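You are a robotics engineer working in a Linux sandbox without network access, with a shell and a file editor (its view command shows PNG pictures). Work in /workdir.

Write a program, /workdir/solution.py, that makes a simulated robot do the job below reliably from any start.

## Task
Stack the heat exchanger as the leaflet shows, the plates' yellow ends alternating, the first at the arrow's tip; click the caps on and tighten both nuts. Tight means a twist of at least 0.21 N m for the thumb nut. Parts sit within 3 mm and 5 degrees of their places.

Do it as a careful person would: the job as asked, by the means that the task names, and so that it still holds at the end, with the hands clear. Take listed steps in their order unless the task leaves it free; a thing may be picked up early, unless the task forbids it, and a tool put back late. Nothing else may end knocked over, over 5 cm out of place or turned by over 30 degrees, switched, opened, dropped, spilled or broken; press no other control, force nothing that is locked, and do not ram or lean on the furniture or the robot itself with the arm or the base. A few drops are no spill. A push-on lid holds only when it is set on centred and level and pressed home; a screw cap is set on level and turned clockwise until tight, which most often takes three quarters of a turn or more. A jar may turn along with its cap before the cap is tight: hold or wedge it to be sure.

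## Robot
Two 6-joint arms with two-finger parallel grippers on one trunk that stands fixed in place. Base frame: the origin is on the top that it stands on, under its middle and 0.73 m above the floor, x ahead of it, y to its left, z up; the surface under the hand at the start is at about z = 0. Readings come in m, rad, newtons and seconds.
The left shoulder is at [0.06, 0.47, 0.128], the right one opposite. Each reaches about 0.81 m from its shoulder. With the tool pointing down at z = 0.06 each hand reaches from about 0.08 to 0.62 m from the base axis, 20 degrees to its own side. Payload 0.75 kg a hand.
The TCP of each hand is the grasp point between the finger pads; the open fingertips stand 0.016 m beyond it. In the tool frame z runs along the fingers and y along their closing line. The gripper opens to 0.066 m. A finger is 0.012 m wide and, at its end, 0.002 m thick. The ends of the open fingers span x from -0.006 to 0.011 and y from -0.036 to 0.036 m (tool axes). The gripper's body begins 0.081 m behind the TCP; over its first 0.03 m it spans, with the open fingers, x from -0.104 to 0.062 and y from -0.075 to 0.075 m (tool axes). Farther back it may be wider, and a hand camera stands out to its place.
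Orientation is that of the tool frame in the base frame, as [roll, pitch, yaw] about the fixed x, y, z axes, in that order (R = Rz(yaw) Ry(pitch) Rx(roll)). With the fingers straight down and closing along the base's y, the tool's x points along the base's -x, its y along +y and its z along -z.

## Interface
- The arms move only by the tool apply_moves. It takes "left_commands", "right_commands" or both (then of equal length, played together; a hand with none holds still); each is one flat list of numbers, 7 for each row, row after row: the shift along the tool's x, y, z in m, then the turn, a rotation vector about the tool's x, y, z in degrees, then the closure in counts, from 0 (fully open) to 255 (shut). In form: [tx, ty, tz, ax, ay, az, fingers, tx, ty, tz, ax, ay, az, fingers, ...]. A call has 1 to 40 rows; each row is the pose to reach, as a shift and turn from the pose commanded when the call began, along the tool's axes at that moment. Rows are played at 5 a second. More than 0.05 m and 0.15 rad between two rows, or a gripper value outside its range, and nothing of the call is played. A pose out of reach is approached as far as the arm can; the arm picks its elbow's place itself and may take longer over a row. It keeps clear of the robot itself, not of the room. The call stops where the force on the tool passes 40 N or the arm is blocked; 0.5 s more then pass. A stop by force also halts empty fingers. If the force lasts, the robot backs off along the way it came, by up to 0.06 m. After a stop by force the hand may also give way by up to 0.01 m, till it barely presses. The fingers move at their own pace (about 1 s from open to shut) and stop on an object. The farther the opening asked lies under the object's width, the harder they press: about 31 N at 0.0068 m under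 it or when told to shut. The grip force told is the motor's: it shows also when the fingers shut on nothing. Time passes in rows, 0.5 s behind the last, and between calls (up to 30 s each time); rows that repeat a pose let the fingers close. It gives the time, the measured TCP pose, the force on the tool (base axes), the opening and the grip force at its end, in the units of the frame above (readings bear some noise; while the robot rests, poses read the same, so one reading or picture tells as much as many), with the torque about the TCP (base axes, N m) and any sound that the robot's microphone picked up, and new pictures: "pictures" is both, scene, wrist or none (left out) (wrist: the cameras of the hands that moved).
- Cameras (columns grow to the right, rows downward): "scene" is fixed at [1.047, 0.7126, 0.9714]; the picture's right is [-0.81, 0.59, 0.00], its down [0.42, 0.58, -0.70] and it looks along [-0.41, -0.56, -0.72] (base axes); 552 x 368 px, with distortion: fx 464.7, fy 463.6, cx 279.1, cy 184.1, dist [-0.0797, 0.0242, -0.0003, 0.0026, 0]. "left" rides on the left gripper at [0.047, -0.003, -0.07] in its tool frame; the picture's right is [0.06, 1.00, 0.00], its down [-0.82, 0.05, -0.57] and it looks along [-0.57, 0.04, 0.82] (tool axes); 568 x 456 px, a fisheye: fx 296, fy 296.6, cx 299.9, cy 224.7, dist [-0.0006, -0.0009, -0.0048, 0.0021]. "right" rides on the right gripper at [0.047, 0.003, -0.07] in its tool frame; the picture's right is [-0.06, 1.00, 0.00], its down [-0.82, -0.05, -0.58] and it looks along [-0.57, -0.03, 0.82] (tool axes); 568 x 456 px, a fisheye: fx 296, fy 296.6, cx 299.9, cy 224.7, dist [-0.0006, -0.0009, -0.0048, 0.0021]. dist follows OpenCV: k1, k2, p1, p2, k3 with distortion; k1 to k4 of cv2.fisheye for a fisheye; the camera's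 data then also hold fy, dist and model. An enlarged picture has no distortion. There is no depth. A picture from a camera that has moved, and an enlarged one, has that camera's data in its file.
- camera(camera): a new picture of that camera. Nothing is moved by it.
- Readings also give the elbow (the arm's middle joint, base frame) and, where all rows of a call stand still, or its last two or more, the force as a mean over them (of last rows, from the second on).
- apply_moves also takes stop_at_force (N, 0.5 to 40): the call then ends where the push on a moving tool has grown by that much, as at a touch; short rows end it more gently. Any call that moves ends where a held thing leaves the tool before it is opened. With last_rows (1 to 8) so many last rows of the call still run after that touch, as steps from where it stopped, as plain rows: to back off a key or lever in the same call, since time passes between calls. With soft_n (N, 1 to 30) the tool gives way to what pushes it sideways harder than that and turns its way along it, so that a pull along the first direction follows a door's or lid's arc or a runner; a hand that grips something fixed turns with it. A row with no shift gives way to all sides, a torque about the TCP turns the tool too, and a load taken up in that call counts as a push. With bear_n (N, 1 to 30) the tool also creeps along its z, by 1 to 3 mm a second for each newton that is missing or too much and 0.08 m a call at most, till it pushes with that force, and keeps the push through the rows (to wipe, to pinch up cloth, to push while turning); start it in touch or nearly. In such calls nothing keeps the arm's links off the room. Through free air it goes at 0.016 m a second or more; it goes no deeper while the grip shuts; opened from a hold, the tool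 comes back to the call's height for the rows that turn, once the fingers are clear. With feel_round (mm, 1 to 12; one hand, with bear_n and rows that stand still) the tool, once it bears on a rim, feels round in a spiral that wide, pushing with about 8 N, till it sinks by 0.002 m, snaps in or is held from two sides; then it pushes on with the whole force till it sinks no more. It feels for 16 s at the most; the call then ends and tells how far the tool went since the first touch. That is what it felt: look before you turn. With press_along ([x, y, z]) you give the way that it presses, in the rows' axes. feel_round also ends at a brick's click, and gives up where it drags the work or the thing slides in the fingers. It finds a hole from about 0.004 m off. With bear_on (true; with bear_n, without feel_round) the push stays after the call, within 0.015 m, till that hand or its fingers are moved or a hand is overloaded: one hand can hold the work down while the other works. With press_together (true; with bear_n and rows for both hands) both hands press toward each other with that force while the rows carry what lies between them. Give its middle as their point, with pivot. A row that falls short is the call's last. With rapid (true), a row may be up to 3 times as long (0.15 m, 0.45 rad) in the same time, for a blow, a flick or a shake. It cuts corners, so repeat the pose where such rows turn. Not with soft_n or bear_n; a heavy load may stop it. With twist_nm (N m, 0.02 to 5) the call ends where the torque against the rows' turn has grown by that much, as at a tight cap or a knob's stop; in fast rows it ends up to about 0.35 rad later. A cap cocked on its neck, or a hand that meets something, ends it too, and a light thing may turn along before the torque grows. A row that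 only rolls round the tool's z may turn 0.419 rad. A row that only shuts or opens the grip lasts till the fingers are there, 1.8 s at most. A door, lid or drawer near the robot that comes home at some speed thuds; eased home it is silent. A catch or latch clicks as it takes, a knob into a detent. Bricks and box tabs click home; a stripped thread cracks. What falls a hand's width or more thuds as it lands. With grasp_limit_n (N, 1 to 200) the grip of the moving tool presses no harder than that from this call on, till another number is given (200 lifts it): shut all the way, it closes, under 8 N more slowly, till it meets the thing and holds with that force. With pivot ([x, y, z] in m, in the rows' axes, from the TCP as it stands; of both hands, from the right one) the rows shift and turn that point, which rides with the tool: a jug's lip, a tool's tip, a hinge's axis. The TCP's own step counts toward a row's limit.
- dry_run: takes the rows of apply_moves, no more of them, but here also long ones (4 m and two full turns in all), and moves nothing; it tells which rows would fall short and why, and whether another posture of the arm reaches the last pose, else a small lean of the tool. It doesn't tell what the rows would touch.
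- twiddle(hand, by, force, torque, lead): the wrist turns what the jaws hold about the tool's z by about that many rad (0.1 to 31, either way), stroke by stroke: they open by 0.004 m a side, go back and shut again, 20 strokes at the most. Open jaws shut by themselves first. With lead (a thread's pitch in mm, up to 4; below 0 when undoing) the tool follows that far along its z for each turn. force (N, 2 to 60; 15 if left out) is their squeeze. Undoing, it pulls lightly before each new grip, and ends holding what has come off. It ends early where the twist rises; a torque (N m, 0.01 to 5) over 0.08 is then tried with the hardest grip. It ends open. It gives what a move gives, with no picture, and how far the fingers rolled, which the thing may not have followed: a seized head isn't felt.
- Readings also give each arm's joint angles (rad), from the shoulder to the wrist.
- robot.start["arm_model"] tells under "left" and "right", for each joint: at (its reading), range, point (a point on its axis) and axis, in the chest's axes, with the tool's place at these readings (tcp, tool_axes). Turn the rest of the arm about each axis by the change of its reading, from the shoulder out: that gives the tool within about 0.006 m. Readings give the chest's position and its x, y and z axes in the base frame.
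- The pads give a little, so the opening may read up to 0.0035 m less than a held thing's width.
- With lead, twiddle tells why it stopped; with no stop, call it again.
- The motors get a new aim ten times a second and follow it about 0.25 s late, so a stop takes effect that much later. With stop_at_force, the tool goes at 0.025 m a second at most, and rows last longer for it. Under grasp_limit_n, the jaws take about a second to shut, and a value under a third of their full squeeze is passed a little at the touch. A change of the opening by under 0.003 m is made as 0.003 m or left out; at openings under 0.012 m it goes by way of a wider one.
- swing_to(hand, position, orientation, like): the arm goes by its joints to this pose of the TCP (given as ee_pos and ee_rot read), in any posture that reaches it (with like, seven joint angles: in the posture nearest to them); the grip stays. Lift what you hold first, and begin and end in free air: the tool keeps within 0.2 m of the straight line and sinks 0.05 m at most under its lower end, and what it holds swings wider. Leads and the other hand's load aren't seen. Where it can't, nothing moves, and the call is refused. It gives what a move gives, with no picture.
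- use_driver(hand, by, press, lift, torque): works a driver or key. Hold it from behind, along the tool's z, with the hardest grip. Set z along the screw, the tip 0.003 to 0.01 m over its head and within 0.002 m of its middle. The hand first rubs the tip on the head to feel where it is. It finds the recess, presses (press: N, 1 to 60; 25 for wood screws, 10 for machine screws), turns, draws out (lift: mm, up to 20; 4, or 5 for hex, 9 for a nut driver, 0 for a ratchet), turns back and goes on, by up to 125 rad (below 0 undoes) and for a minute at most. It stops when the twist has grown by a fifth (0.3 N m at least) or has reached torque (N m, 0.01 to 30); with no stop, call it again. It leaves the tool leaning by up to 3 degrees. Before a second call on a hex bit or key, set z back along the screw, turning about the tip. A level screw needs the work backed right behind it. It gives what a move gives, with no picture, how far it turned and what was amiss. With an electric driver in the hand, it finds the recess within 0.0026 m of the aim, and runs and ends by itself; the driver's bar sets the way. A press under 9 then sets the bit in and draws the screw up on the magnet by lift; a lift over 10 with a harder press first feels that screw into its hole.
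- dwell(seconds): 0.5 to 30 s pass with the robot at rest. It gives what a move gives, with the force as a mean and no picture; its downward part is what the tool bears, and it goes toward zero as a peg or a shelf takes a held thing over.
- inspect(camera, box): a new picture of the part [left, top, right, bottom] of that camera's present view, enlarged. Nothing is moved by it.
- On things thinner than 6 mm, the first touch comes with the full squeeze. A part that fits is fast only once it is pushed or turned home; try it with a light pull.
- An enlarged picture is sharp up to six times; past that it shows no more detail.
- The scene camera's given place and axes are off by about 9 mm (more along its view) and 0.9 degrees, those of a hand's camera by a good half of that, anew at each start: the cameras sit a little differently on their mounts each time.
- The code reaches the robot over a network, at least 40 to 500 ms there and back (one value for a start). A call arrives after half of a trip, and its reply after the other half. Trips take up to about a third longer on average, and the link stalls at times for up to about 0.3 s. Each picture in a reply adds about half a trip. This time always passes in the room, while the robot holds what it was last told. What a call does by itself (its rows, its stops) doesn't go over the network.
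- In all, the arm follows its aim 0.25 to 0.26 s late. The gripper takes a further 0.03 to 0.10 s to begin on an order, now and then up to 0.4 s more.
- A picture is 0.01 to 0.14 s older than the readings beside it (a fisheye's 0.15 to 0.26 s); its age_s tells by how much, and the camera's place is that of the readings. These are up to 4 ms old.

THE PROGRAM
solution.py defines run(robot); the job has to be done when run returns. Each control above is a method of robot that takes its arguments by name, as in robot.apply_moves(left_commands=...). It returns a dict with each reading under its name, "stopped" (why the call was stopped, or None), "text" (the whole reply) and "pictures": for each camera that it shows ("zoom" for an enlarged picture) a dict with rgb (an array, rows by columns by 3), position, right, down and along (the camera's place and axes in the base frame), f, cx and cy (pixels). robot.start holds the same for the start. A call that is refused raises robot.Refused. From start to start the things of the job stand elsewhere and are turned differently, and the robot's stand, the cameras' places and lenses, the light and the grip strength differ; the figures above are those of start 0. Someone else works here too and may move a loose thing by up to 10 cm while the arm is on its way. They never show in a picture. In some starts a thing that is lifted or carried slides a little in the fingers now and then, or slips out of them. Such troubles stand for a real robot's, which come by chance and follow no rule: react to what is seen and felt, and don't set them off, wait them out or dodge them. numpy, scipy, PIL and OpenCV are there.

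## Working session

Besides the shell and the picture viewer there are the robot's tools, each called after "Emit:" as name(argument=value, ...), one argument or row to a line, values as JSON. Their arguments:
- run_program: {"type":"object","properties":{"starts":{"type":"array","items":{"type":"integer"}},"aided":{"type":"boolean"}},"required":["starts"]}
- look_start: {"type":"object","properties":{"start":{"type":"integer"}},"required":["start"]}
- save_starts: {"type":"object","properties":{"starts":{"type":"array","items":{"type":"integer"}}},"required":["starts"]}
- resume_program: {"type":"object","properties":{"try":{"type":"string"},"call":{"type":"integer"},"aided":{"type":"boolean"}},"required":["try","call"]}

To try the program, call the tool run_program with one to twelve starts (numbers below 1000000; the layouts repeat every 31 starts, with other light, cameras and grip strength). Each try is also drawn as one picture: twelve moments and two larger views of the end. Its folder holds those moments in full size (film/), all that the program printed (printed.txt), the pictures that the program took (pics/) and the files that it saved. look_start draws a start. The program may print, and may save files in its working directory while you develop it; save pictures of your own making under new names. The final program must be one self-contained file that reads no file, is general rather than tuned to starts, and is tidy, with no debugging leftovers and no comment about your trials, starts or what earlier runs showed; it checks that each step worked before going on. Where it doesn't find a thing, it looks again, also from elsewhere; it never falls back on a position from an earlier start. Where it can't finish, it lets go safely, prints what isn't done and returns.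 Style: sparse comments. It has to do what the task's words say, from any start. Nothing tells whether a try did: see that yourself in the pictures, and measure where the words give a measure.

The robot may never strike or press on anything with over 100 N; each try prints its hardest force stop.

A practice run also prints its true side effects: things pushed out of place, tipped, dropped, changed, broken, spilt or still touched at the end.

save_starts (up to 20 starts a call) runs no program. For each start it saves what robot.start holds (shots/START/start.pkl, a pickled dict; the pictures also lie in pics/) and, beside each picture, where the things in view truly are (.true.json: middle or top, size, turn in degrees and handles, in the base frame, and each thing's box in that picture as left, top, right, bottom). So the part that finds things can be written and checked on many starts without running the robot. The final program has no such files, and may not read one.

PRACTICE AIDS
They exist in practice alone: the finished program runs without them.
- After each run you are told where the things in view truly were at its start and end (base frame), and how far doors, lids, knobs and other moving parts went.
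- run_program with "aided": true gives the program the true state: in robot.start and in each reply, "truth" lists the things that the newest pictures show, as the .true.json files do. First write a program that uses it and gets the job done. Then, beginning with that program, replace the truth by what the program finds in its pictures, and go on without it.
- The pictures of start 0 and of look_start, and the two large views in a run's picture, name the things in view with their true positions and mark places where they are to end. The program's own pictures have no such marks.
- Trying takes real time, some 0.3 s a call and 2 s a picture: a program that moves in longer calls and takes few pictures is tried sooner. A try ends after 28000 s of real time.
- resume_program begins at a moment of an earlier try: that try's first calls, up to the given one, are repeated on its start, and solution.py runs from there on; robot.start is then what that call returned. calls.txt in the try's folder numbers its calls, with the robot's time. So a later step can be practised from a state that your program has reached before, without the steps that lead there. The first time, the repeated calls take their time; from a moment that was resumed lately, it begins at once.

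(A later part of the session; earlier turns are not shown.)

```bash
cd /workdir && cat src/p2_vision.py
```

```text
# ---------------------------------------------------------------- the parts' shapes

PLATES = 9
HOLES = np.array([[70 * MM, 0, 0], [-70 * MM, 0, 0]])
PORTS = np.array([[x * 37 * MM, y * 14 * MM, 0] for x in (1, -1) for y in (1, -1)])
ROD_HEIGHT, ROD_RADIUS = 89 * MM, 4 * MM
NOZZLE_HEIGHT = 14 * MM

# Colour weights that fall across an edge, from inside to outside. ANY takes every contrast.
DARK, BLUE, YELLOW = (-0.3, -0.5, -0.2), (-0.7, 0, 0.7), (0.4, 0.3, -0.7)
RED, BRASS, ANY = (0.8, -0.5, -0.3), (0.7, 0.2, -0.6), (0, 0, 0)
ROUGH, PLAIN, ENLARGED = range(3)


def marks(points, along, outward, colour, half):
    """Outline samples; half > 0 makes them the middle of a line of that half width."""
    columns = [np.broadcast_to(np.array(c, float), (len(points), 3)) for c in (points, along, outward, colour)]
    return np.hstack(columns + [np.full((len(points), 1), half)])


def stroke(a, b, colour, half=0.0, outward=None, pitch=2.5 * MM):
    a, b = np.array(a, float), np.array(b, float)
    length = np.linalg.norm(b - a)
    count = max(2, int(length / pitch))
    along = (b - a) / length
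    points = a + (np.arange(count)[:, None] + 0.5) / count * (b - a)
    return marks(points, along, np.cross(along, Z) if outward is None else outward, colour, half)


def ring(centre, radius, colour, half=0.0, count=24):
    angles = np.arange(count) * 2 * np.pi / count
    outward = np.c_[np.cos(angles), np.sin(angles), np.zeros(count)]
    return marks(centre + radius * outward, np.cross(Z, outward), outward, colour, half)


def facing(outline, eye):
    return ((eye - outline[:, :3]) * outline[:, 6:9]).sum(1) > 0


def flanks(centre, radius, low, high, eye, colour, pitch=1.5 * MM):
    """The two silhouette lines of an upright cylinder."""
    toward = (eye - centre)[:2]
    if np.linalg.norm(toward) < 1.6 * radius:
        return np.empty((0, 13))
    lines = []
    for side in (-1, 1):
        angle = np.arctan2(toward[1], toward[0]) + side * np.arccos(radius / np.linalg.norm(toward))
        outward = np.array([np.cos(angle), np.sin(angle), 0])
        foot = centre + radius * outward
        lines.append(stroke(foot + low * Z, foot + high * Z, colour, outward=outward, pitch=pitch))
    return np.vstack(lines)


def behind_posts(points, eye, centres, radius, height):
    """Which points are hidden by upright cylinders that stand on z = 0."""
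    sight = eye - points
    reach = np.clip((height - points[:, 2]) / np.maximum(sight[:, 2], 1e-6), 0, 1)
    hidden = np.zeros(len(points), bool)
    for centre in centres:
        offset = (centre - points)[:, :2]
        share = np.clip((offset * sight[:, :2]).sum(1) / (sight[:, :2] ** 2).sum(1), 0, reach)
        hidden |= np.linalg.norm(offset - share[:, None] * sight[:, :2], axis=1) < radius
    return hidden


def slab_outline(length, width, height, eye, bevel=0.0):
    corners = np.array([(1, -1, 0), (1, 1, 0), (-1, 1, 0), (-1, -1, 0)]) * (length / 2, width / 2, 0)
    outline = np.vstack([stroke(corners[i - 1], corners[i], BLUE, pitch=3 * MM) for i in range(4)])
    outline[:, 2] = np.where(facing(outline, eye), bevel - height, -bevel)
    return outline


def plate_print():
    gasket, chevrons = [], []
    for s in (-1, 1):
        gasket += [stroke(np.array([s * 53.9, -22, 0]) * MM, np.array([s * 53.9, 22, 0]) * MM, DARK, 1.25 * MM),
                   stroke(np.array([-51, s * 24.7, 0]) * MM, np.array([51, s * 24.7, 0]) * MM, DARK, 1.25 * MM)]
        chevrons += [stroke(np.array([x - 1.9, s * 3, 0]) * MM, np.array([x - 11.4, s * 18, 0]) * MM, DARK, MM)
                     for x in np.arange(6) * 7.5 - 11.7]
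    return np.vstack(gasket + [ring(port, 7.75 * MM, DARK, MM) for port in PORTS]), np.vstack(chevrons)


GASKET, CHEVRONS = plate_print()


def plate_outline(eye, detail):
    return GASKET if detail == ROUGH else np.vstack([GASKET, CHEVRONS])


def base_outline(eye, detail):
    arrow = np.array([(40, 0, 0), (9.6, 16, 0), (9.6, 5.8, 0), (-40, 5.8, 0),
                      (-40, -5.8, 0), (9.6, -5.8, 0), (9.6, -16, 0)]) * MM
    rim = slab_outline(176 * MM, 64 * MM, 14 * MM, eye, 0.5 * MM)
    flat = np.vstack([stroke(arrow[i - 1], arrow[i], YELLOW, pitch=1.5 * MM) for i in range(7)]
                     + [rim if detail == ROUGH else rim[~facing(rim, eye)]])
    outline = [flat[~behind_posts(flat[:, :3], eye, HOLES, 5 * MM, ROD_HEIGHT)]]
    for hole in HOLES[:0 if detail == ROUGH else 2]:
        tip = ring(hole + ROD_HEIGHT * Z, 3 * MM, ANY)
        outline += [flanks(hole, ROD_RADIUS, 5 * MM, ROD_HEIGHT - 3 * MM, eye, ANY, 3 * MM), tip]
    return np.vstack(outline)


def cover_outline(eye, detail):
    flat = np.vstack([slab_outline(160 * MM, 54 * MM, 10 * MM, eye)] + [ring(hole, 4.75 * MM, DARK) for hole in HOLES])
    flat = flat[~behind_posts(flat[:, :3], eye, PORTS, 8.5 * MM, NOZZLE_HEIGHT)]
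    rims = [ring(port + NOZZLE_HEIGHT * Z, 5 * MM, DARK) for port in PORTS]
    return np.vstack([flat] + rims)


def drum_outline(radius, height, bevel, colour, eye):
    """Silhouette of an upright cylinder whose top is at z = 0."""
    top = ring(-bevel * Z, radius, colour, count=48)
    foot = ring(-height * Z, radius, colour, count=48)
    return np.vstack([top[~facing(top, eye)], foot[facing(foot, eye)],
                      flanks(np.zeros(3), radius, MM - height, -bevel - MM, eye, colour)])


def cap_outline(eye, detail):
    return drum_outline(11 * MM, 18 * MM, 1.3 * MM, RED, eye)


def sleeve_outline(eye, detail):
    if detail < ENLARGED:
        return drum_outline(9 * MM, 26 * MM, 0.3 * MM, DARK, eye)
    return np.vstack([drum_outline(9 * MM, 25.5 * MM, 0.5 * MM, ANY, eye), ring(np.zeros(3), 5.6 * MM, ANY, count=36)])


def nut_outline(eye, detail):
    return np.vstack([ring(np.zeros(3), 14.4 * MM, BRASS, count=48), ring(np.zeros(3), 4.4 * MM, DARK, count=24)])


def finger_outline(eye, detail):
    far, near = np.array([TIP_X - TIP_HALF, 0, TIP_Z]), np.array([TIP_X + TIP_HALF, 0, TIP_Z])
    back = near + 2 * MM * Y
    edges = np.vstack([stroke(far, near, DARK, outward=-Y, pitch=0.4 * MM),
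                       stroke(far, far + np.array([-5, 0.9, -20]) * MM, DARK, outward=-Y, pitch=MM),
                       stroke(back, back + np.array([5, 8.4, -20]) * MM, DARK, outward=X, pitch=MM)])
    pair = [edges.copy(), edges.copy()]
    for outline, side in zip(pair, finger_frames(OPEN_GAP)):
        outline[:, :3] = carry(side, outline[:, :3])
        outline[:, [4, 7]] *= side[1, 1]
    return np.vstack(pair)


def ramp(value, low, high):
    return np.clip((value - low) / (high - low), 0, 1)


def likeness(kind, rgb):
    """How well each pixel of a view from above suits the kind of part."""
    r, g, b = np.moveaxis(rgb.astype(np.float32) + 4, -1, 0)
    grey = (r + g + b) / 3
    if kind in ("plate", "sleeve"):
        width = 13 if kind == "plate" else 25
        darkness = 1 - grey / cv2.morphologyEx(grey, cv2.MORPH_CLOSE, np.ones((width, width), np.uint8))
        return ramp(darkness, 0.05, 0.5) if kind == "plate" else ramp(darkness, 0.2, 0.45) * ramp(r / b, 2.2, 1.6)
    if kind == "cap":
        return ramp(r / g, 1.3, 1.7) * ramp((g - b) / (r - b + 1e-3), 0.4, 0.25)
    if kind == "nut":
        return ramp(r / b, 1.8, 2.8) * ramp((g - b) / (r - b + 1e-3), 0.25, 0.4)
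    return ramp(b / r, 1.1, 1.5)


class Kind:
    def __init__(self, name, outline, size, rest, depth, least_score, posts=()):
        self.name, self.outline, self.least_score = name, outline, least_score
        self.length, self.width, self.height = np.array(size) * MM
        self.rest = rest * MM  # height of its top over the mat, as laid out
        self.depth = depth * MM  # how far under its top the fingertips go
        self.round = self.length == self.width
        self.holes = (np.zeros((1, 3)) if self.round else HOLES) - self.height * Z
        x, y = size[0] / 2, size[1] / 2
        self.solid = drum(x * MM, -self.height, 0) if self.round else block((-x, x), (-y, y), (-size[2], 0))
        self.cloud = np.vstack([self.solid.cloud(5 * MM)] + [post.cloud(4 * MM) for post in posts])

    def stencil(self, x, y):
        """Where the part's likeness is high, and where it is low."""
        if self.round:
            radius = np.hypot(x, y) - self.width / 2
            return radius < 0, (radius > 6 * MM) & (radius < 16 * MM)
        edge = np.maximum(np.abs(x) - self.length / 2, np.abs(y) - self.width / 2)
        if self.name != "plate":
            return edge < -3 * MM, (edge > 3 * MM) & (edge < 12 * MM)
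        port = np.hypot(np.abs(x) - PORTS[0, 0], np.abs(y) - PORTS[0, 1])
        gasket = np.abs(np.maximum(np.abs(x) - 53.9 * MM, np.abs(y) - 24.7 * MM))
        return (port < 8 * MM) | (gasket < 1.2 * MM), (edge < 0) & (port > 11 * MM) & (gasket > 4 * MM) & (np.abs(x) > 28 * MM)


RODS = [drum(ROD_RADIUS, 0, ROD_HEIGHT, hole) for hole in HOLES]
BASE = Kind("base", base_outline, (176, 64, 14), 14, 0, 0.6, RODS)
PLATE = Kind("plate", plate_outline, (160, 54, 4), 13, 11.5, 0.62)
COVER = Kind("cover", cover_outline, (160, 54, 10), 19, 16, 0.6, [drum(7.5 * MM, 0, NOZZLE_HEIGHT, port) for port in PORTS])
CAP = Kind("cap", cap_outline, (22, 22, 18), 18, 13, 0.7)
SLEEVE = Kind("sleeve", sleeve_outline, (18, 18, 26), 26, 15, 0.7)
NUT = Kind("nut", nut_outline, (29.5, 29.5, 14), 14, 12.5, 0.65)


# ---------------------------------------------------------------- vision

class Sighting:
    def __init__(self, pose, score, share):
        self.pose = pose
        self.score = score  # share of the visible outline that was matched
        self.share = share  # share of the outline that was visible


class Picture:
    """A hand camera's picture, plain or enlarged, with the tool and camera poses it was taken from."""

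    def __init__(self, data, tool, mount, gap):
        self.data, self.tool, self.pose, self.gap = data, tool, tool @ mount, gap
        self.rgb = np.ascontiguousarray(data["rgb"])
        self.smooth = cv2.GaussianBlur(self.rgb.astype(np.float32), (0, 0), 0.7)
        self.focal = np.array([data["f"], data.get("fy", data["f"])])
        self.centre = np.array([data["cx"], data["cy"]])
        self.fisheye = data.get("model") == "fisheye"
        self.screens = []  # solids in the way, each with its pose

    def project(self, local):
        if not self.fisheye:
            return local[..., :2] / np.maximum(local[..., 2:], 1e-4) * self.focal + self.centre
        radius = np.linalg.norm(local[..., :2], axis=-1, keepdims=True) + 1e-12
        angle = np.arctan2(radius, local[..., 2:])
        bent = angle * np.polyval([*self.data["dist"][::-1], 1], angle ** 2)
        return local[..., :2] * bent / radius * self.focal + self.centre

    def pixels(self, points):
        return self.project(carry(inverse(self.pose), points))

    def shows(self, points, border=4, fingers=True):
        pixels = self.pixels(points)
        seen = ((pixels > border) & (pixels < np.array(self.rgb.shape[1::-1]) - 1 - border)).all(-1)
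        if self.fisheye:
            seen &= np.linalg.norm((pixels - self.centre) / self.focal, axis=-1) < 1.05
        for solid, pose in self.screens + [(FINGER, self.tool @ side) for side in finger_frames(self.gap) if fingers]:
            seen &= ~solid.hides(carry(inverse(pose), self.pose[:3, 3]), carry(inverse(pose), points), 0.8 * MM)
        return seen

    def sample(self, pixels):
        pixels = pixels.astype(np.float32)
        return cv2.remap(self.smooth, pixels[..., 0], pixels[..., 1], cv2.INTER_CUBIC)

    def match(self, outline, pose, reach):
        """Looks for each mark along its normal. Gives where it is, the normal and whether it was found."""
        points = outline[:, :3]
        pixels, along, out = (self.pixels(carry(pose, points + 1e-4 * d)) for d in (0, outline[:, 3:6], outline[:, 6:9]))
        normal = (along - pixels)[:, ::-1] * (-1, 1)
        normal /= np.linalg.norm(normal, axis=1, keepdims=True) + 1e-12
        scale = ((out - pixels) * normal).sum(1) * 1e4
        normal *= np.where(scale < 0, -1, 1)[:, None]
        is_line = outline[:, 12] > 0
        half = np.where(is_line, np.maximum(np.abs(scale) * outline[:, 12], 0.9), 0)
        steps = np.linspace(-reach, reach, 2 * int(2 * reach) + 1)

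        def fall(offset):
            spots = pixels[:, None] + (steps + offset[:, None])[..., None] * normal[:, None]
            change = self.sample(spots - 0.8 * normal[:, None]) - self.sample(spots + 0.8 * normal[:, None])
            weighted = (change * outline[:, None, 9:12]).sum(-1)
            return np.where(outline[:, 9:12].any(1)[:, None], weighted, np.linalg.norm(change, axis=-1) / 2)

        response = fall(half)
        if is_line.any():
            rise = -fall(-half)
            both = np.minimum((response + rise) / 2, 3 * np.minimum(response, rise))
            response = np.where(is_line[:, None], both, response)
        best = np.clip((response * np.exp(-0.5 * (steps / reach) ** 2)).argmax(1), 1, len(steps) - 2)
        before, peak, after = (response[np.arange(len(best)), best + k] for k in (-1, 0, 1))
        fine = np.clip(0.5 * (before - after) / np.minimum(before - 2 * peak + after, -1e-6), -1, 1)
        offset = steps[best] + fine * (steps[1] - steps[0])
        return pixels + offset[:, None] * normal, normal, peak > 5

    def fit(self, shape, guess, spread, reach, fingers=True):
        """Moves the guess until the shape's outline lies on the picture's edges."""
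        pose = guess
        per_metre = self.focal[0] / np.linalg.norm(guess[:3, 3] - self.pose[:3, 3])
        close = max(0.8, 0.25 * MM * per_metre)
        for share in (1, 0.8, 0.55, 0.35, 0.2, 0, 0):
            window = max(share * reach * per_metre, 2.2 * close)
            detail = ROUGH if share > 0.5 and reach > 2.5 * MM else PLAIN if self.fisheye else ENLARGED
            whole = shape(carry(inverse(pose), self.pose[:3, 3]), detail)
            outline = whole[self.shows(carry(pose, whole[:, :3]), fingers=fingers)]
            if len(outline) < 16:
                return Sighting(guess, 0.0, 0.0)
            targets, normals, found = self.match(outline, pose, window)

            def misfit(candidate):
                return ((self.pixels(carry(candidate, outline[:, :3])) - targets) * normals).sum(1)

            slope = np.array([misfit(pose @ nudge(1e-5 * e)) - misfit(pose) for e in np.eye(6)]).T * 1e5
            error, drift, step = misfit(pose), difference(guess, pose), np.zeros(6)
            for _ in range(5):
                weight = found / (1 + ((error + slope @ step) / (0.25 * window)) ** 2) / (1.5 * close) ** 2
                step = -np.linalg.solve((slope.T * weight) @ slope + np.diag(spread ** -2.0),
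                                        (slope.T * weight) @ error + drift / spread ** 2)
            pose = pose @ nudge(step)
        return Sighting(pose, np.mean(found & (np.abs(misfit(pose)) < close)), len(outline) / len(whole))

    def candidates(self, kind, height, pixel=2 * MM, extent=0.26):
        """Rough poses of things that look like the kind, from a view from above at that height."""
        axis = np.arange(-extent, extent, pixel)
        middle = self.pose[:3, 3] + self.pose[:3, 2] * 0.1
        grid = np.stack(np.broadcast_arrays(middle[0] + axis, middle[1] + axis[:, None], height), -1)
        seen = self.shows(grid)
        if seen.sum() < 100:
            return []
        view = np.clip(self.sample(self.pixels(grid)), 0, 255)
        view[~seen] = np.median(view[seen], axis=0)
        fitness = cv2.GaussianBlur(likeness(kind.name, view) * seen, (0, 0), 0.8).astype(np.float32)
        count = int((kind.length / 2 + 18 * MM) / pixel)
        x, y = np.meshgrid(*[np.arange(-count, count + 1) * pixel] * 2)
        yaws = np.arange(0, 180, 180 if kind.round else 4) * DEG
        scores = []
        for yaw in yaws:
            high, low = kind.stencil(x * np.cos(yaw) + y * np.sin(yaw), y * np.cos(yaw) - x * np.sin(yaw))
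            kernel = (high / high.sum() - low / low.sum()).astype(np.float32)
            scores.append(cv2.filter2D(fitness, -1, kernel, borderType=cv2.BORDER_CONSTANT))
        best, which = np.max(scores, axis=0), np.argmax(scores, axis=0)
        poses = []
        while len(poses) < 7 and best.max() > (0.25 if kind is PLATE else 0.35):
            row, column = np.unravel_index(best.argmax(), best.shape)
            poses.append(level(grid[row, column], yaws[which[row, column]]))
            cv2.circle(best, (int(column), int(row)), int(0.8 * kind.width / pixel), 0, -1)
        return poses

    def best_fit(self, kind, starts, spread):
        """The best sighting of the part from these starting poses, or None."""
        best = None
        for start, reach in [(starts[0], 2 * MM)] + [(start, 6 * MM) for start in starts]:
            sighting = self.fit(kind.outline, start, spread, reach)
            if sighting.score > 0.25:
                sighting = self.fit(kind.outline, sighting.pose, spread, 2 * MM)
            if sighting.share > 0.35 and sighting.score > (best.score + 0.02 if best else kind.least_score):
                if kind is not PLATE or self.yellow_lead(sighting.pose) > -0.1:
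                    best = sighting
            if best and best.score > 0.88:
                break
        return best

    def locate(self, kind, guess):
        """The part near the guess, or None."""
        if kind.round:
            return self.best_fit(kind, [guess], np.r_[6 * MM, 6 * MM, 0.7 * MM, np.full(3, 0.5 * DEG)])
        starts = [guess] if kind is COVER else [guess, guess @ turn(2, np.pi)]
        return self.best_fit(kind, starts, np.r_[np.full(3, 15 * MM), np.full(3, 5 * DEG)])

    def yellow_lead(self, pose):
        """How much more yellow a plate's x end is than its other end; 0 if one is hidden."""
        spots = carry(pose, [[(end * x * MM, y * MM, 0) for x in (62, 68, 74) for y in (-20, -14, 14, 20)] for end in (1, -1)])
        seen = self.shows(spots)
        if not seen.any(1).all():
            return 0.0
        colours = self.sample(self.pixels(spots))
        yellowness = 1 - colours[..., 2] / (colours[..., :2].mean(-1) + 1)
        return np.median(yellowness[0, seen[0]]) - np.median(yellowness[1, seen[1]])

    def detect(self, kind, mat):
        height = mat + kind.rest - (kind.height / 2 if kind.round else 0)
        found = []
        for guess in self.candidates(kind, height):
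            guess[2, 3] = mat + kind.rest
            sighting = self.locate(kind, guess)
            if sighting and sighting.share > 0.45 and all(apart(sighting.pose, other.pose) > 0.6 * kind.width for other in found):
                found.append(sighting)
        return found
```

```bash
cd /workdir && cat src/p3_arm.py src/p4_calib.py
```

```text
# ---------------------------------------------------------------- the arms

UPPER_ARM, FOREARM, HAND_LENGTH = np.array([0.06, 0, 0.3]), 0.3, 0.1997
FULL_REACH = np.linalg.norm(UPPER_ARM) + FOREARM
EASY_REACH, FAR_REACH = FULL_REACH - 12 * MM, FULL_REACH - 5 * MM
LOWEST_ANGLES = np.array([-3.0, -1.7, 0.3, -3.0, 0.25, -3.0])
HIGHEST_ANGLES = np.array([3.0, 1.2, 3.0, 3.0, 2.15, 3.0])
# Each joint's friction: where it rests relative to its command after rising or falling.
JOINT_LAG = np.array([[-1.5, 4, 0, -4.5, -4.5, -4.5], [3.5, 45, 14, 1.5, 4.5, 4]]) * 1e-3
JOINT_STIFFNESS = np.array([250, 250, 300, 80, 65, 60])
# Unknowns of an arm: joint offsets, give under gravity, camera shift and turn, and their likely sizes.
CALIBRATION_SPREAD = np.r_[np.full(6, 0.03), np.full(4, 0.02), np.full(3, 6 * MM), np.full(3, 0.012)]


class Trouble(Exception):
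    """A step failed; it may be tried again."""


class Arm:
    """Moves one hand to true poses, allowing for joint offsets and friction."""

    def __init__(self, robot, side):
        self.robot, self.side = robot, side
        self.sign = 1 if side == "left" else -1
        self.shoulder = np.add(robot.start["chest position"], robot.start["arm_model"][side]["point"][1])
        self.calibration = np.zeros(len(CALIBRATION_SPREAD))
        self.lag = JOINT_LAG.copy()
        self.closure = 0
        self.snapped = False
        self.aim_off = np.eye(4)  # from the surveyed base to where this arm sees it
        self.take(robot.start)
        self.given_mount = inverse(self.forward(self.angles)) @ camera_frame(robot.start["pictures"][side])
        self.lose_command()

    def forward(self, q):
        upper = (turn(2, q[0]) @ turn(1, q[1]))[:3, :3]
        fore = upper @ turn(1, q[2])[:3, :3]
        hand = fore @ (turn(2, q[3]) @ turn(1, q[4]) @ turn(2, q[5]))[:3, :3]
        return frame(hand, self.shoulder + upper @ UPPER_ARM + FOREARM * fore[:, 2] + HAND_LENGTH * hand[:, 2])

    def wrist(self, tool):
        return tool[:3, 3] - HAND_LENGTH * tool[:3, 2] - self.shoulder

    def stretch(self, tool):
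        return np.linalg.norm(self.wrist(tool))

    def solve(self, tool):
        wrist, upper = self.wrist(tool), np.linalg.norm(UPPER_ARM)
        bend = np.arccos(np.clip((wrist @ wrist - upper ** 2 - FOREARM ** 2) / (2 * upper * FOREARM), -1, 1))
        rise = np.arctan2(np.hypot(*wrist[:2]), wrist[2]) - np.arctan2(FOREARM * np.sin(bend), upper + FOREARM * np.cos(bend))
        crank, swing = np.arctan2(UPPER_ARM[0], UPPER_ARM[2]), np.arctan2(wrist[1], wrist[0])
        hand = (turn(2, swing) @ turn(1, rise + bend))[:3, :3].T @ tool[:3, :3]
        return np.array([swing, rise - crank, bend + crank, np.arctan2(hand[1, 2], hand[0, 2]),
                         np.arccos(np.clip(hand[2, 2], -1, 1)), np.arctan2(hand[2, 1], -hand[2, 0])])

    def reaches(self, tool, most=EASY_REACH):
        if self.stretch(tool) > most:
            return False
        q = self.solve(tool)
        return bool(((q > LOWEST_ANGLES) & (q < HIGHEST_ANGLES)).all())

    def joint_errors(self, q, calibration):
        fore = q[1] + q[2]
        levers = [0.5 * (np.sin(q[1] + 0.2) + np.sin(fore)) - 0.85, np.sin(fore) - 1,
                  np.sin(q[3]) * np.sin(q[4]) * np.sin(fore), np.sin(fore + q[4])]
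        return calibration[:6] + np.r_[0, calibration[6:10] * levers, 0]

    def true_tool(self, q, calibration=None):
        return self.forward(q + self.joint_errors(q, self.calibration if calibration is None else calibration))

    def mount(self, calibration=None):
        return self.given_mount @ nudge((self.calibration if calibration is None else calibration)[10:])

    def angles_for(self, tool):
        q = self.solve(tool)
        return q - self.joint_errors(q, self.calibration)

    @property
    def tool(self):
        return self.true_tool(self.angles)

    def take(self, reply):
        self.reply = reply
        rotation = Rotation.from_euler("xyz", reply[self.side + "_ee_rot"]).as_matrix()
        self.angles = self.solve(frame(rotation, reply[self.side + "_ee_pos"]))
        self.gap = reply[self.side + "_finger_gap"]
        self.twist = -rotation[:, 2] @ reply[self.side + "_torque"]
        self.snapped |= "snap" in reply["text"]
        self.force = np.array(reply.get(self.side + "_mean force", reply[self.side + "_contact_force"]))

    def lose_command(self):
        """The commanded pose is not reported; after a stop it can only be estimated."""
        self.command, self.in_step = self.forward(self.angles - self.lag.mean(0)), False

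    def regain_command(self):
        """Commands the present pose absolutely. Needs free air."""
        goal = self.forward(self.angles - self.lag.mean(0))
        try:
            self.take(self.robot.swing_to(hand=self.side, position=goal[:3, 3].tolist(),
                                          orientation=Rotation.from_matrix(goal[:3, :3]).as_euler("xyz").tolist(),
                                          like=list(self.reply[self.side + "_joint angles"])))
            self.command, self.in_step = goal, not self.reply["stopped"]
        except self.robot.Refused:
            pass

    def send(self, rows, **options):
        self.take(self.robot.apply_moves(**{self.side + "_commands": np.ravel(rows).astype(float).tolist()}, **options))
        debug_reply(self)  # DBG

    def play(self, commands, **options):
        """Sends commanded poses as rows."""
        rows, last = [], self.command
        for pose in commands:
            step = difference(last, pose)
            count = int(max(np.linalg.norm(step[:3]) / 0.048, np.linalg.norm(step[3:]) / 0.145)) + 1
            rows += [last @ nudge(step * k / count) for k in range(1, count + 1)]
            last = pose
        while rows:
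            steps = [difference(self.command, pose) for pose in rows[:40]]
            steps = list(itertools.takewhile(lambda s: np.linalg.norm(s[3:]) < 2.9, steps))
            self.send([(*s[:3], *s[3:] / DEG, self.closure) for s in steps], **options)
            if self.reply["stopped"]:
                self.lose_command()
                raise Trouble(f"the {self.side} arm was stopped: {self.reply['stopped']}")
            self.command, rows = rows[len(steps) - 1], rows[len(steps):]

    def follow(self, path, learn=True):
        """Goes through true tool poses, leading each joint by its friction."""
        band, commands, anchor = 1.5e-3, [], self.angles
        for tool in path:
            q = self.angles_for(tool)
            anchor = np.clip(anchor, q - band, q + band)
            way = (q - anchor) / band
            commands.append(self.forward(q - self.lag.mean(0) + way * (self.lag[1] - self.lag[0]) / 2))
        moved = np.abs(q - self.angles) > 4e-3
        self.play(commands + commands[-1:] * 2)
        if learn and self.in_step:
            miss = np.clip(self.angles - q, -8e-3, 8e-3) * moved
            self.lag += miss * np.array([0.15 + 0.15 * (way > 0.9), 0.15 + 0.15 * (way < -0.9)])

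    def move(self, goal, speed=0.1, learn=True):
        self.follow(straight(self.tool, goal, speed), learn)

    def settle(self, goal, tolerance, points=np.zeros((1, 3)), rise=3 * MM, tries=8):
        """Repeats small moves until the given points of the tool are in place."""
        for attempt in range(tries):
            miss = carry(self.tool, points) - carry(goal, points)
            print(f"   settle {attempt} {np.round(miss * 1e3, 1).tolist()}")  # DBG2
            slack = 1 + 0.1 * attempt
            if np.linalg.norm(miss[:, :2], axis=1).max() < tolerance * slack and np.abs(miss[:, 2]).max() < rise * slack:
                return
            self.move(goal)

    def press(self, goal, force):
        """Winds the soft joints up so that the tool, held up at the goal, pushes straight down."""
        q = self.angles_for(goal)
        lift = np.array([self.forward(q + 1e-5 * e)[2, 3] - self.forward(q)[2, 3] for e in np.eye(6)]) / 1e-5
        lag = np.where(lift < 0, self.lag[0], self.lag[1])
        self.play([self.forward(q - lag - force * lift / JOINT_STIFFNESS)] * 3)

    def relax(self):
        """Takes the strain out of the joints."""
        self.play(straight(self.command, self.forward(self.angles - self.lag.mean(0))))

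    def roll(self, angle, pace, **options):
        """Turns the hand about its axis. Tells whether it got to the end."""
        count = int(abs(angle) / pace) + 1
        rows = [(0, 0, 0, 0, 0, angle * min(k + 1, count) / count / DEG, self.closure) for k in range(count + 1)]
        self.send(rows, **options)
        if self.reply["stopped"]:
            self.command, self.in_step = self.forward(self.angles), False
        else:
            self.command = self.command @ turn(2, angle)
        return not self.reply["stopped"]

    def within_reach(self, tool):
        """The pose, set more upright and drawn toward the shoulder as far as the joints demand."""
        for _ in range(3):
            q = self.solve(tool)
            q[4] = min(q[4], HIGHEST_ANGLES[4] - 0.05)
            tool = frame(self.forward(q)[:3, :3], tool[:3, 3])
        wrist = self.wrist(tool)
        excess = np.hypot(*wrist[:2]) - np.sqrt(max(EASY_REACH ** 2 - wrist[2] ** 2, 0.01))
        return shift(*(-max(excess, 0) * wrist[:2] / np.hypot(*wrist[:2]))) @ tool

    def route(self, goal):
        """Poses that swing round the shoulder to the goal without tipping a load."""
        def polar(tool):
            offset = tool[:3, 3] - self.shoulder
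            swing, heading = np.arctan2(offset[1], offset[0]), np.arctan2(-tool[0, 1], tool[1, 1])
            lean = Rotation.from_matrix(tool[:3, :3].T @ hand_pose((0, 0, 0), heading)[:3, :3]).as_rotvec()
            roll = self.solve(tool)[5]
            return np.r_[swing, np.hypot(*offset[:2]), tool[2, 3], wrap(heading - swing + roll) - roll, lean]

        def pose(v):
            position = (*(self.shoulder[:2] + v[1] * np.array([np.cos(v[0]), np.sin(v[0])])), v[2])
            return hand_pose(position, v[0] + v[3]) @ nudge(np.r_[0, 0, 0, -v[4:]])

        start = polar(self.tool)
        step = polar(goal) - start
        seconds = max(np.linalg.norm(step[:3] * (0.55, 1, 1)) / 0.12, np.linalg.norm(np.r_[step[0] + step[3], step[4:]]) / 0.45)
        return [pose(start + step * s) for s in np.r_[0, eased(seconds)]]

    def travel(self, goal, obstacles, load=np.empty((0, 3)), margin=15 * MM):
        """Goes to the goal, passing as low over the obstacles as the margin allows."""
        body, route = np.vstack([hand_cloud(self.gap), load]), self.route(goal)
        rows = np.arange(len(route))
        for _ in range(2):
            heights = np.array([tool[2, 3] + max(0, margin - headroom(carry(tool, body), obstacles, 30 * MM)) for tool in route])
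            heights = (heights - 12 * MM * np.maximum(np.abs(rows[:, None] - rows) - 1, 0)).max(1)
            route = [self.within_reach(raised(tool, height - tool[2, 3])) for tool, height in zip(route, heights)]
        self.follow(straight(self.tool, route[0]) + route[1:] + straight(route[-1], goal))
        if np.linalg.norm(self.tool[:3, 3] - goal[:3, 3]) > 20 * MM:
            self.lose_command()
            raise Trouble(f"the {self.side} hand didn't get to where it was sent")

    def set_gap(self, gap, **options):
        """Works the fingers while the arm holds still."""
        self.closure = int(np.clip(255 * (1 - gap / OPEN_GAP), 0, 255))
        self.play([self.command] * 3, **options)

    def look(self, around=None, radius=0.0):
        """A new picture; with a point, enlarged about it."""
        if around is None:
            data = self.robot.camera(camera=self.side)["pictures"][self.side]
            self.lens = data
        else:
            plain = Picture(self.lens, self.tool, self.mount(), self.gap)
            half = np.clip(radius * plain.focal[0] / np.linalg.norm(around - plain.pose[:3, 3]), 48, 150)
            middle = np.clip(plain.pixels(around), half, np.array(plain.rgb.shape[1::-1]) - half)
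            box = [int(v) for v in (*(middle - half), *(middle + half))]
            data = self.robot.inspect(camera=self.side, box=box)["pictures"]["zoom"]
        picture = Picture(data, self.tool, self.mount(), self.gap)
        picture.arm, picture.angles = self, self.angles
        debug_picture(picture)  # DBG
        return picture


def camera_frame(data):
    u, _, v = np.linalg.svd(np.array([data["right"], data["down"], data["along"]]).T)
    return frame(u @ v, data["position"])


def straight(start, goal, speed=0.1):
    step = difference(start, goal)
    seconds = max(np.linalg.norm(step[:3]) / speed, np.linalg.norm(step[3:]) / 0.4)
    return [start @ nudge(step * s) for s in eased(seconds)]


def eased(seconds):
    """Shares of the way at five rows a second, with a gentle start and end."""
    count = max(1, int(np.ceil(5 * seconds)))
    if count > 2:
        count += 2
    pace = np.minimum(np.minimum(np.arange(count) + 1, np.arange(count, 0, -1)), 3.0)
    return np.cumsum(pace) / pace.sum()


# ---------------------------------------------------------------- calibration

def landmark_points(kind):
    corners = np.array([(x * kind.length / 3, y * kind.width / 2, 0) for x in (-1, 1) for y in (-1, 1)])
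    return np.vstack([corners, HOLES + ROD_HEIGHT * Z]) if kind is BASE else corners


def fingertip_pixels(pictures):
    """Corners of the open fingertips: they are what stays dark in all of the hand's pictures."""
    first = pictures[0]
    brightest = np.percentile([p.rgb for p in pictures], 75, axis=0).astype(np.uint8)
    picture = Picture({**first.data, "rgb": brightest}, np.eye(4), first.arm.given_mount, OPEN_GAP)
    spread = np.r_[np.full(3, 6 * MM), np.full(3, 0.7 * DEG)]
    starts = [shift(x, y) for x, y in itertools.product((0, -6 * MM, 6 * MM), repeat=2)]
    best = max((picture.fit(finger_outline, start, spread, 5 * MM, fingers=False) for start in starts),
               key=lambda sighting: sighting.score)
    print(f"   fingers {np.round(difference(np.eye(4), best.pose) * 1e3, 1)} {best.score:.2f}")  # DBG
    if best.score < 0.6:
        raise Trouble("the fingertips can't be made out")
    return picture.pixels(carry(best.pose, FINGERTIPS))


FINGERTIPS = np.array([(TIP_X + x * TIP_HALF, y * OPEN_GAP / 2, TIP_Z) for x in (-1, 1) for y in (-1, 1)])


def find_landmarks(views):
    """The parts seen more than once, and for each sighting the pixels of some of the part's points."""
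    landmarks, sightings = [], []
    for kind in (BASE, PLATE, COVER):
        seen = [(picture, local) for picture, other, local in views if other is kind and tilt_of(picture.pose @ local) < 10 * DEG]
        poses, points = [picture.pose @ local for picture, local in seen], landmark_points(kind)
        for group in groups(poses, 35 * MM):
            if len(group) < 2:
                continue
            place = consensus([poses[i] for i in group])
            for (picture, local), half_turn in itertools.product([seen[i] for i in group], (0, 1) if kind is COVER else (0,)):
                local = local @ turn(2, half_turn * np.pi)
                if abs(wrap(yaw_of(picture.pose @ local) - yaw_of(place))) < 15 * DEG:
                    sightings.append((picture, len(landmarks), points, picture.project(carry(local, points))))
            landmarks.append((kind, place))
    return landmarks, sightings


def calibrate(arms, views):
    """Fits the arms' unknowns so that each level part is seen at one place in all the views.

    A view is (picture, kind, the part's pose in the camera's frame). Gives the height of the mat.
    """
    landmarks, sightings = find_landmarks(views)
    pictures = list(dict.fromkeys(picture for picture, _, _ in views))
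    own = {arm: [p for p in pictures if p.arm is arm] for arm in arms}
    tips = {arm: fingertip_pixels(own[arm]) for arm in arms}
    size = len(CALIBRATION_SPREAD)

    def misfit(x):
        values = dict(zip(arms, x[:len(arms) * size].reshape(-1, size)))
        mat, moves = x[len(arms) * size], x[len(arms) * size + 1:].reshape(-1, 4)
        places = [level((*(place[:2, 3] + move[:2]), mat + kind.rest + move[2]), yaw_of(place) + move[3])
                  for (kind, place), move in zip(landmarks, moves)]
        mounts = {arm: arm.mount(values[arm]) for arm in arms}
        eyes = {p: inverse(p.arm.true_tool(p.angles, values[p.arm]) @ mounts[p.arm]) for p in pictures}
        errors = [(p.project(carry(eyes[p] @ places[i], points)) - pixels).ravel() for p, i, points, pixels in sightings]
        errors += [2 * (own[arm][0].project(carry(inverse(mounts[arm]), FINGERTIPS)) - tips[arm]).ravel() for arm in arms]
        errors += [0.5 * values[arm] / CALIBRATION_SPREAD for arm in arms]
        return np.concatenate(errors + [moves[:, 2] / (0.5 * MM)])

    guess = np.r_[np.concatenate([arm.calibration for arm in arms]), 0.01, np.zeros(4 * len(landmarks))]
    for loss in ("soft_l1", "cauchy"):
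        result = least_squares(misfit, guess, x_scale=0.01, loss=loss, max_nfev=25)
        guess = result.x
    for arm, values in zip(arms, guess[:len(arms) * size].reshape(-1, size)):
        arm.calibration = values
        print(f"   calibration {arm.side} {np.round(values * 1e3, 1)}")  # DBG
    print(f"   {len(views)} views, {len(landmarks)} landmarks, misfit {np.median(np.abs(result.fun)):.2f} {np.percentile(np.abs(result.fun), 95):.2f} mat {guess[len(arms) * size]:.4f}")  # DBG
    if np.percentile(np.abs(result.fun), 85) > 1.5:
        raise Trouble("the arms can't be calibrated")
    return guess[len(arms) * size]
```

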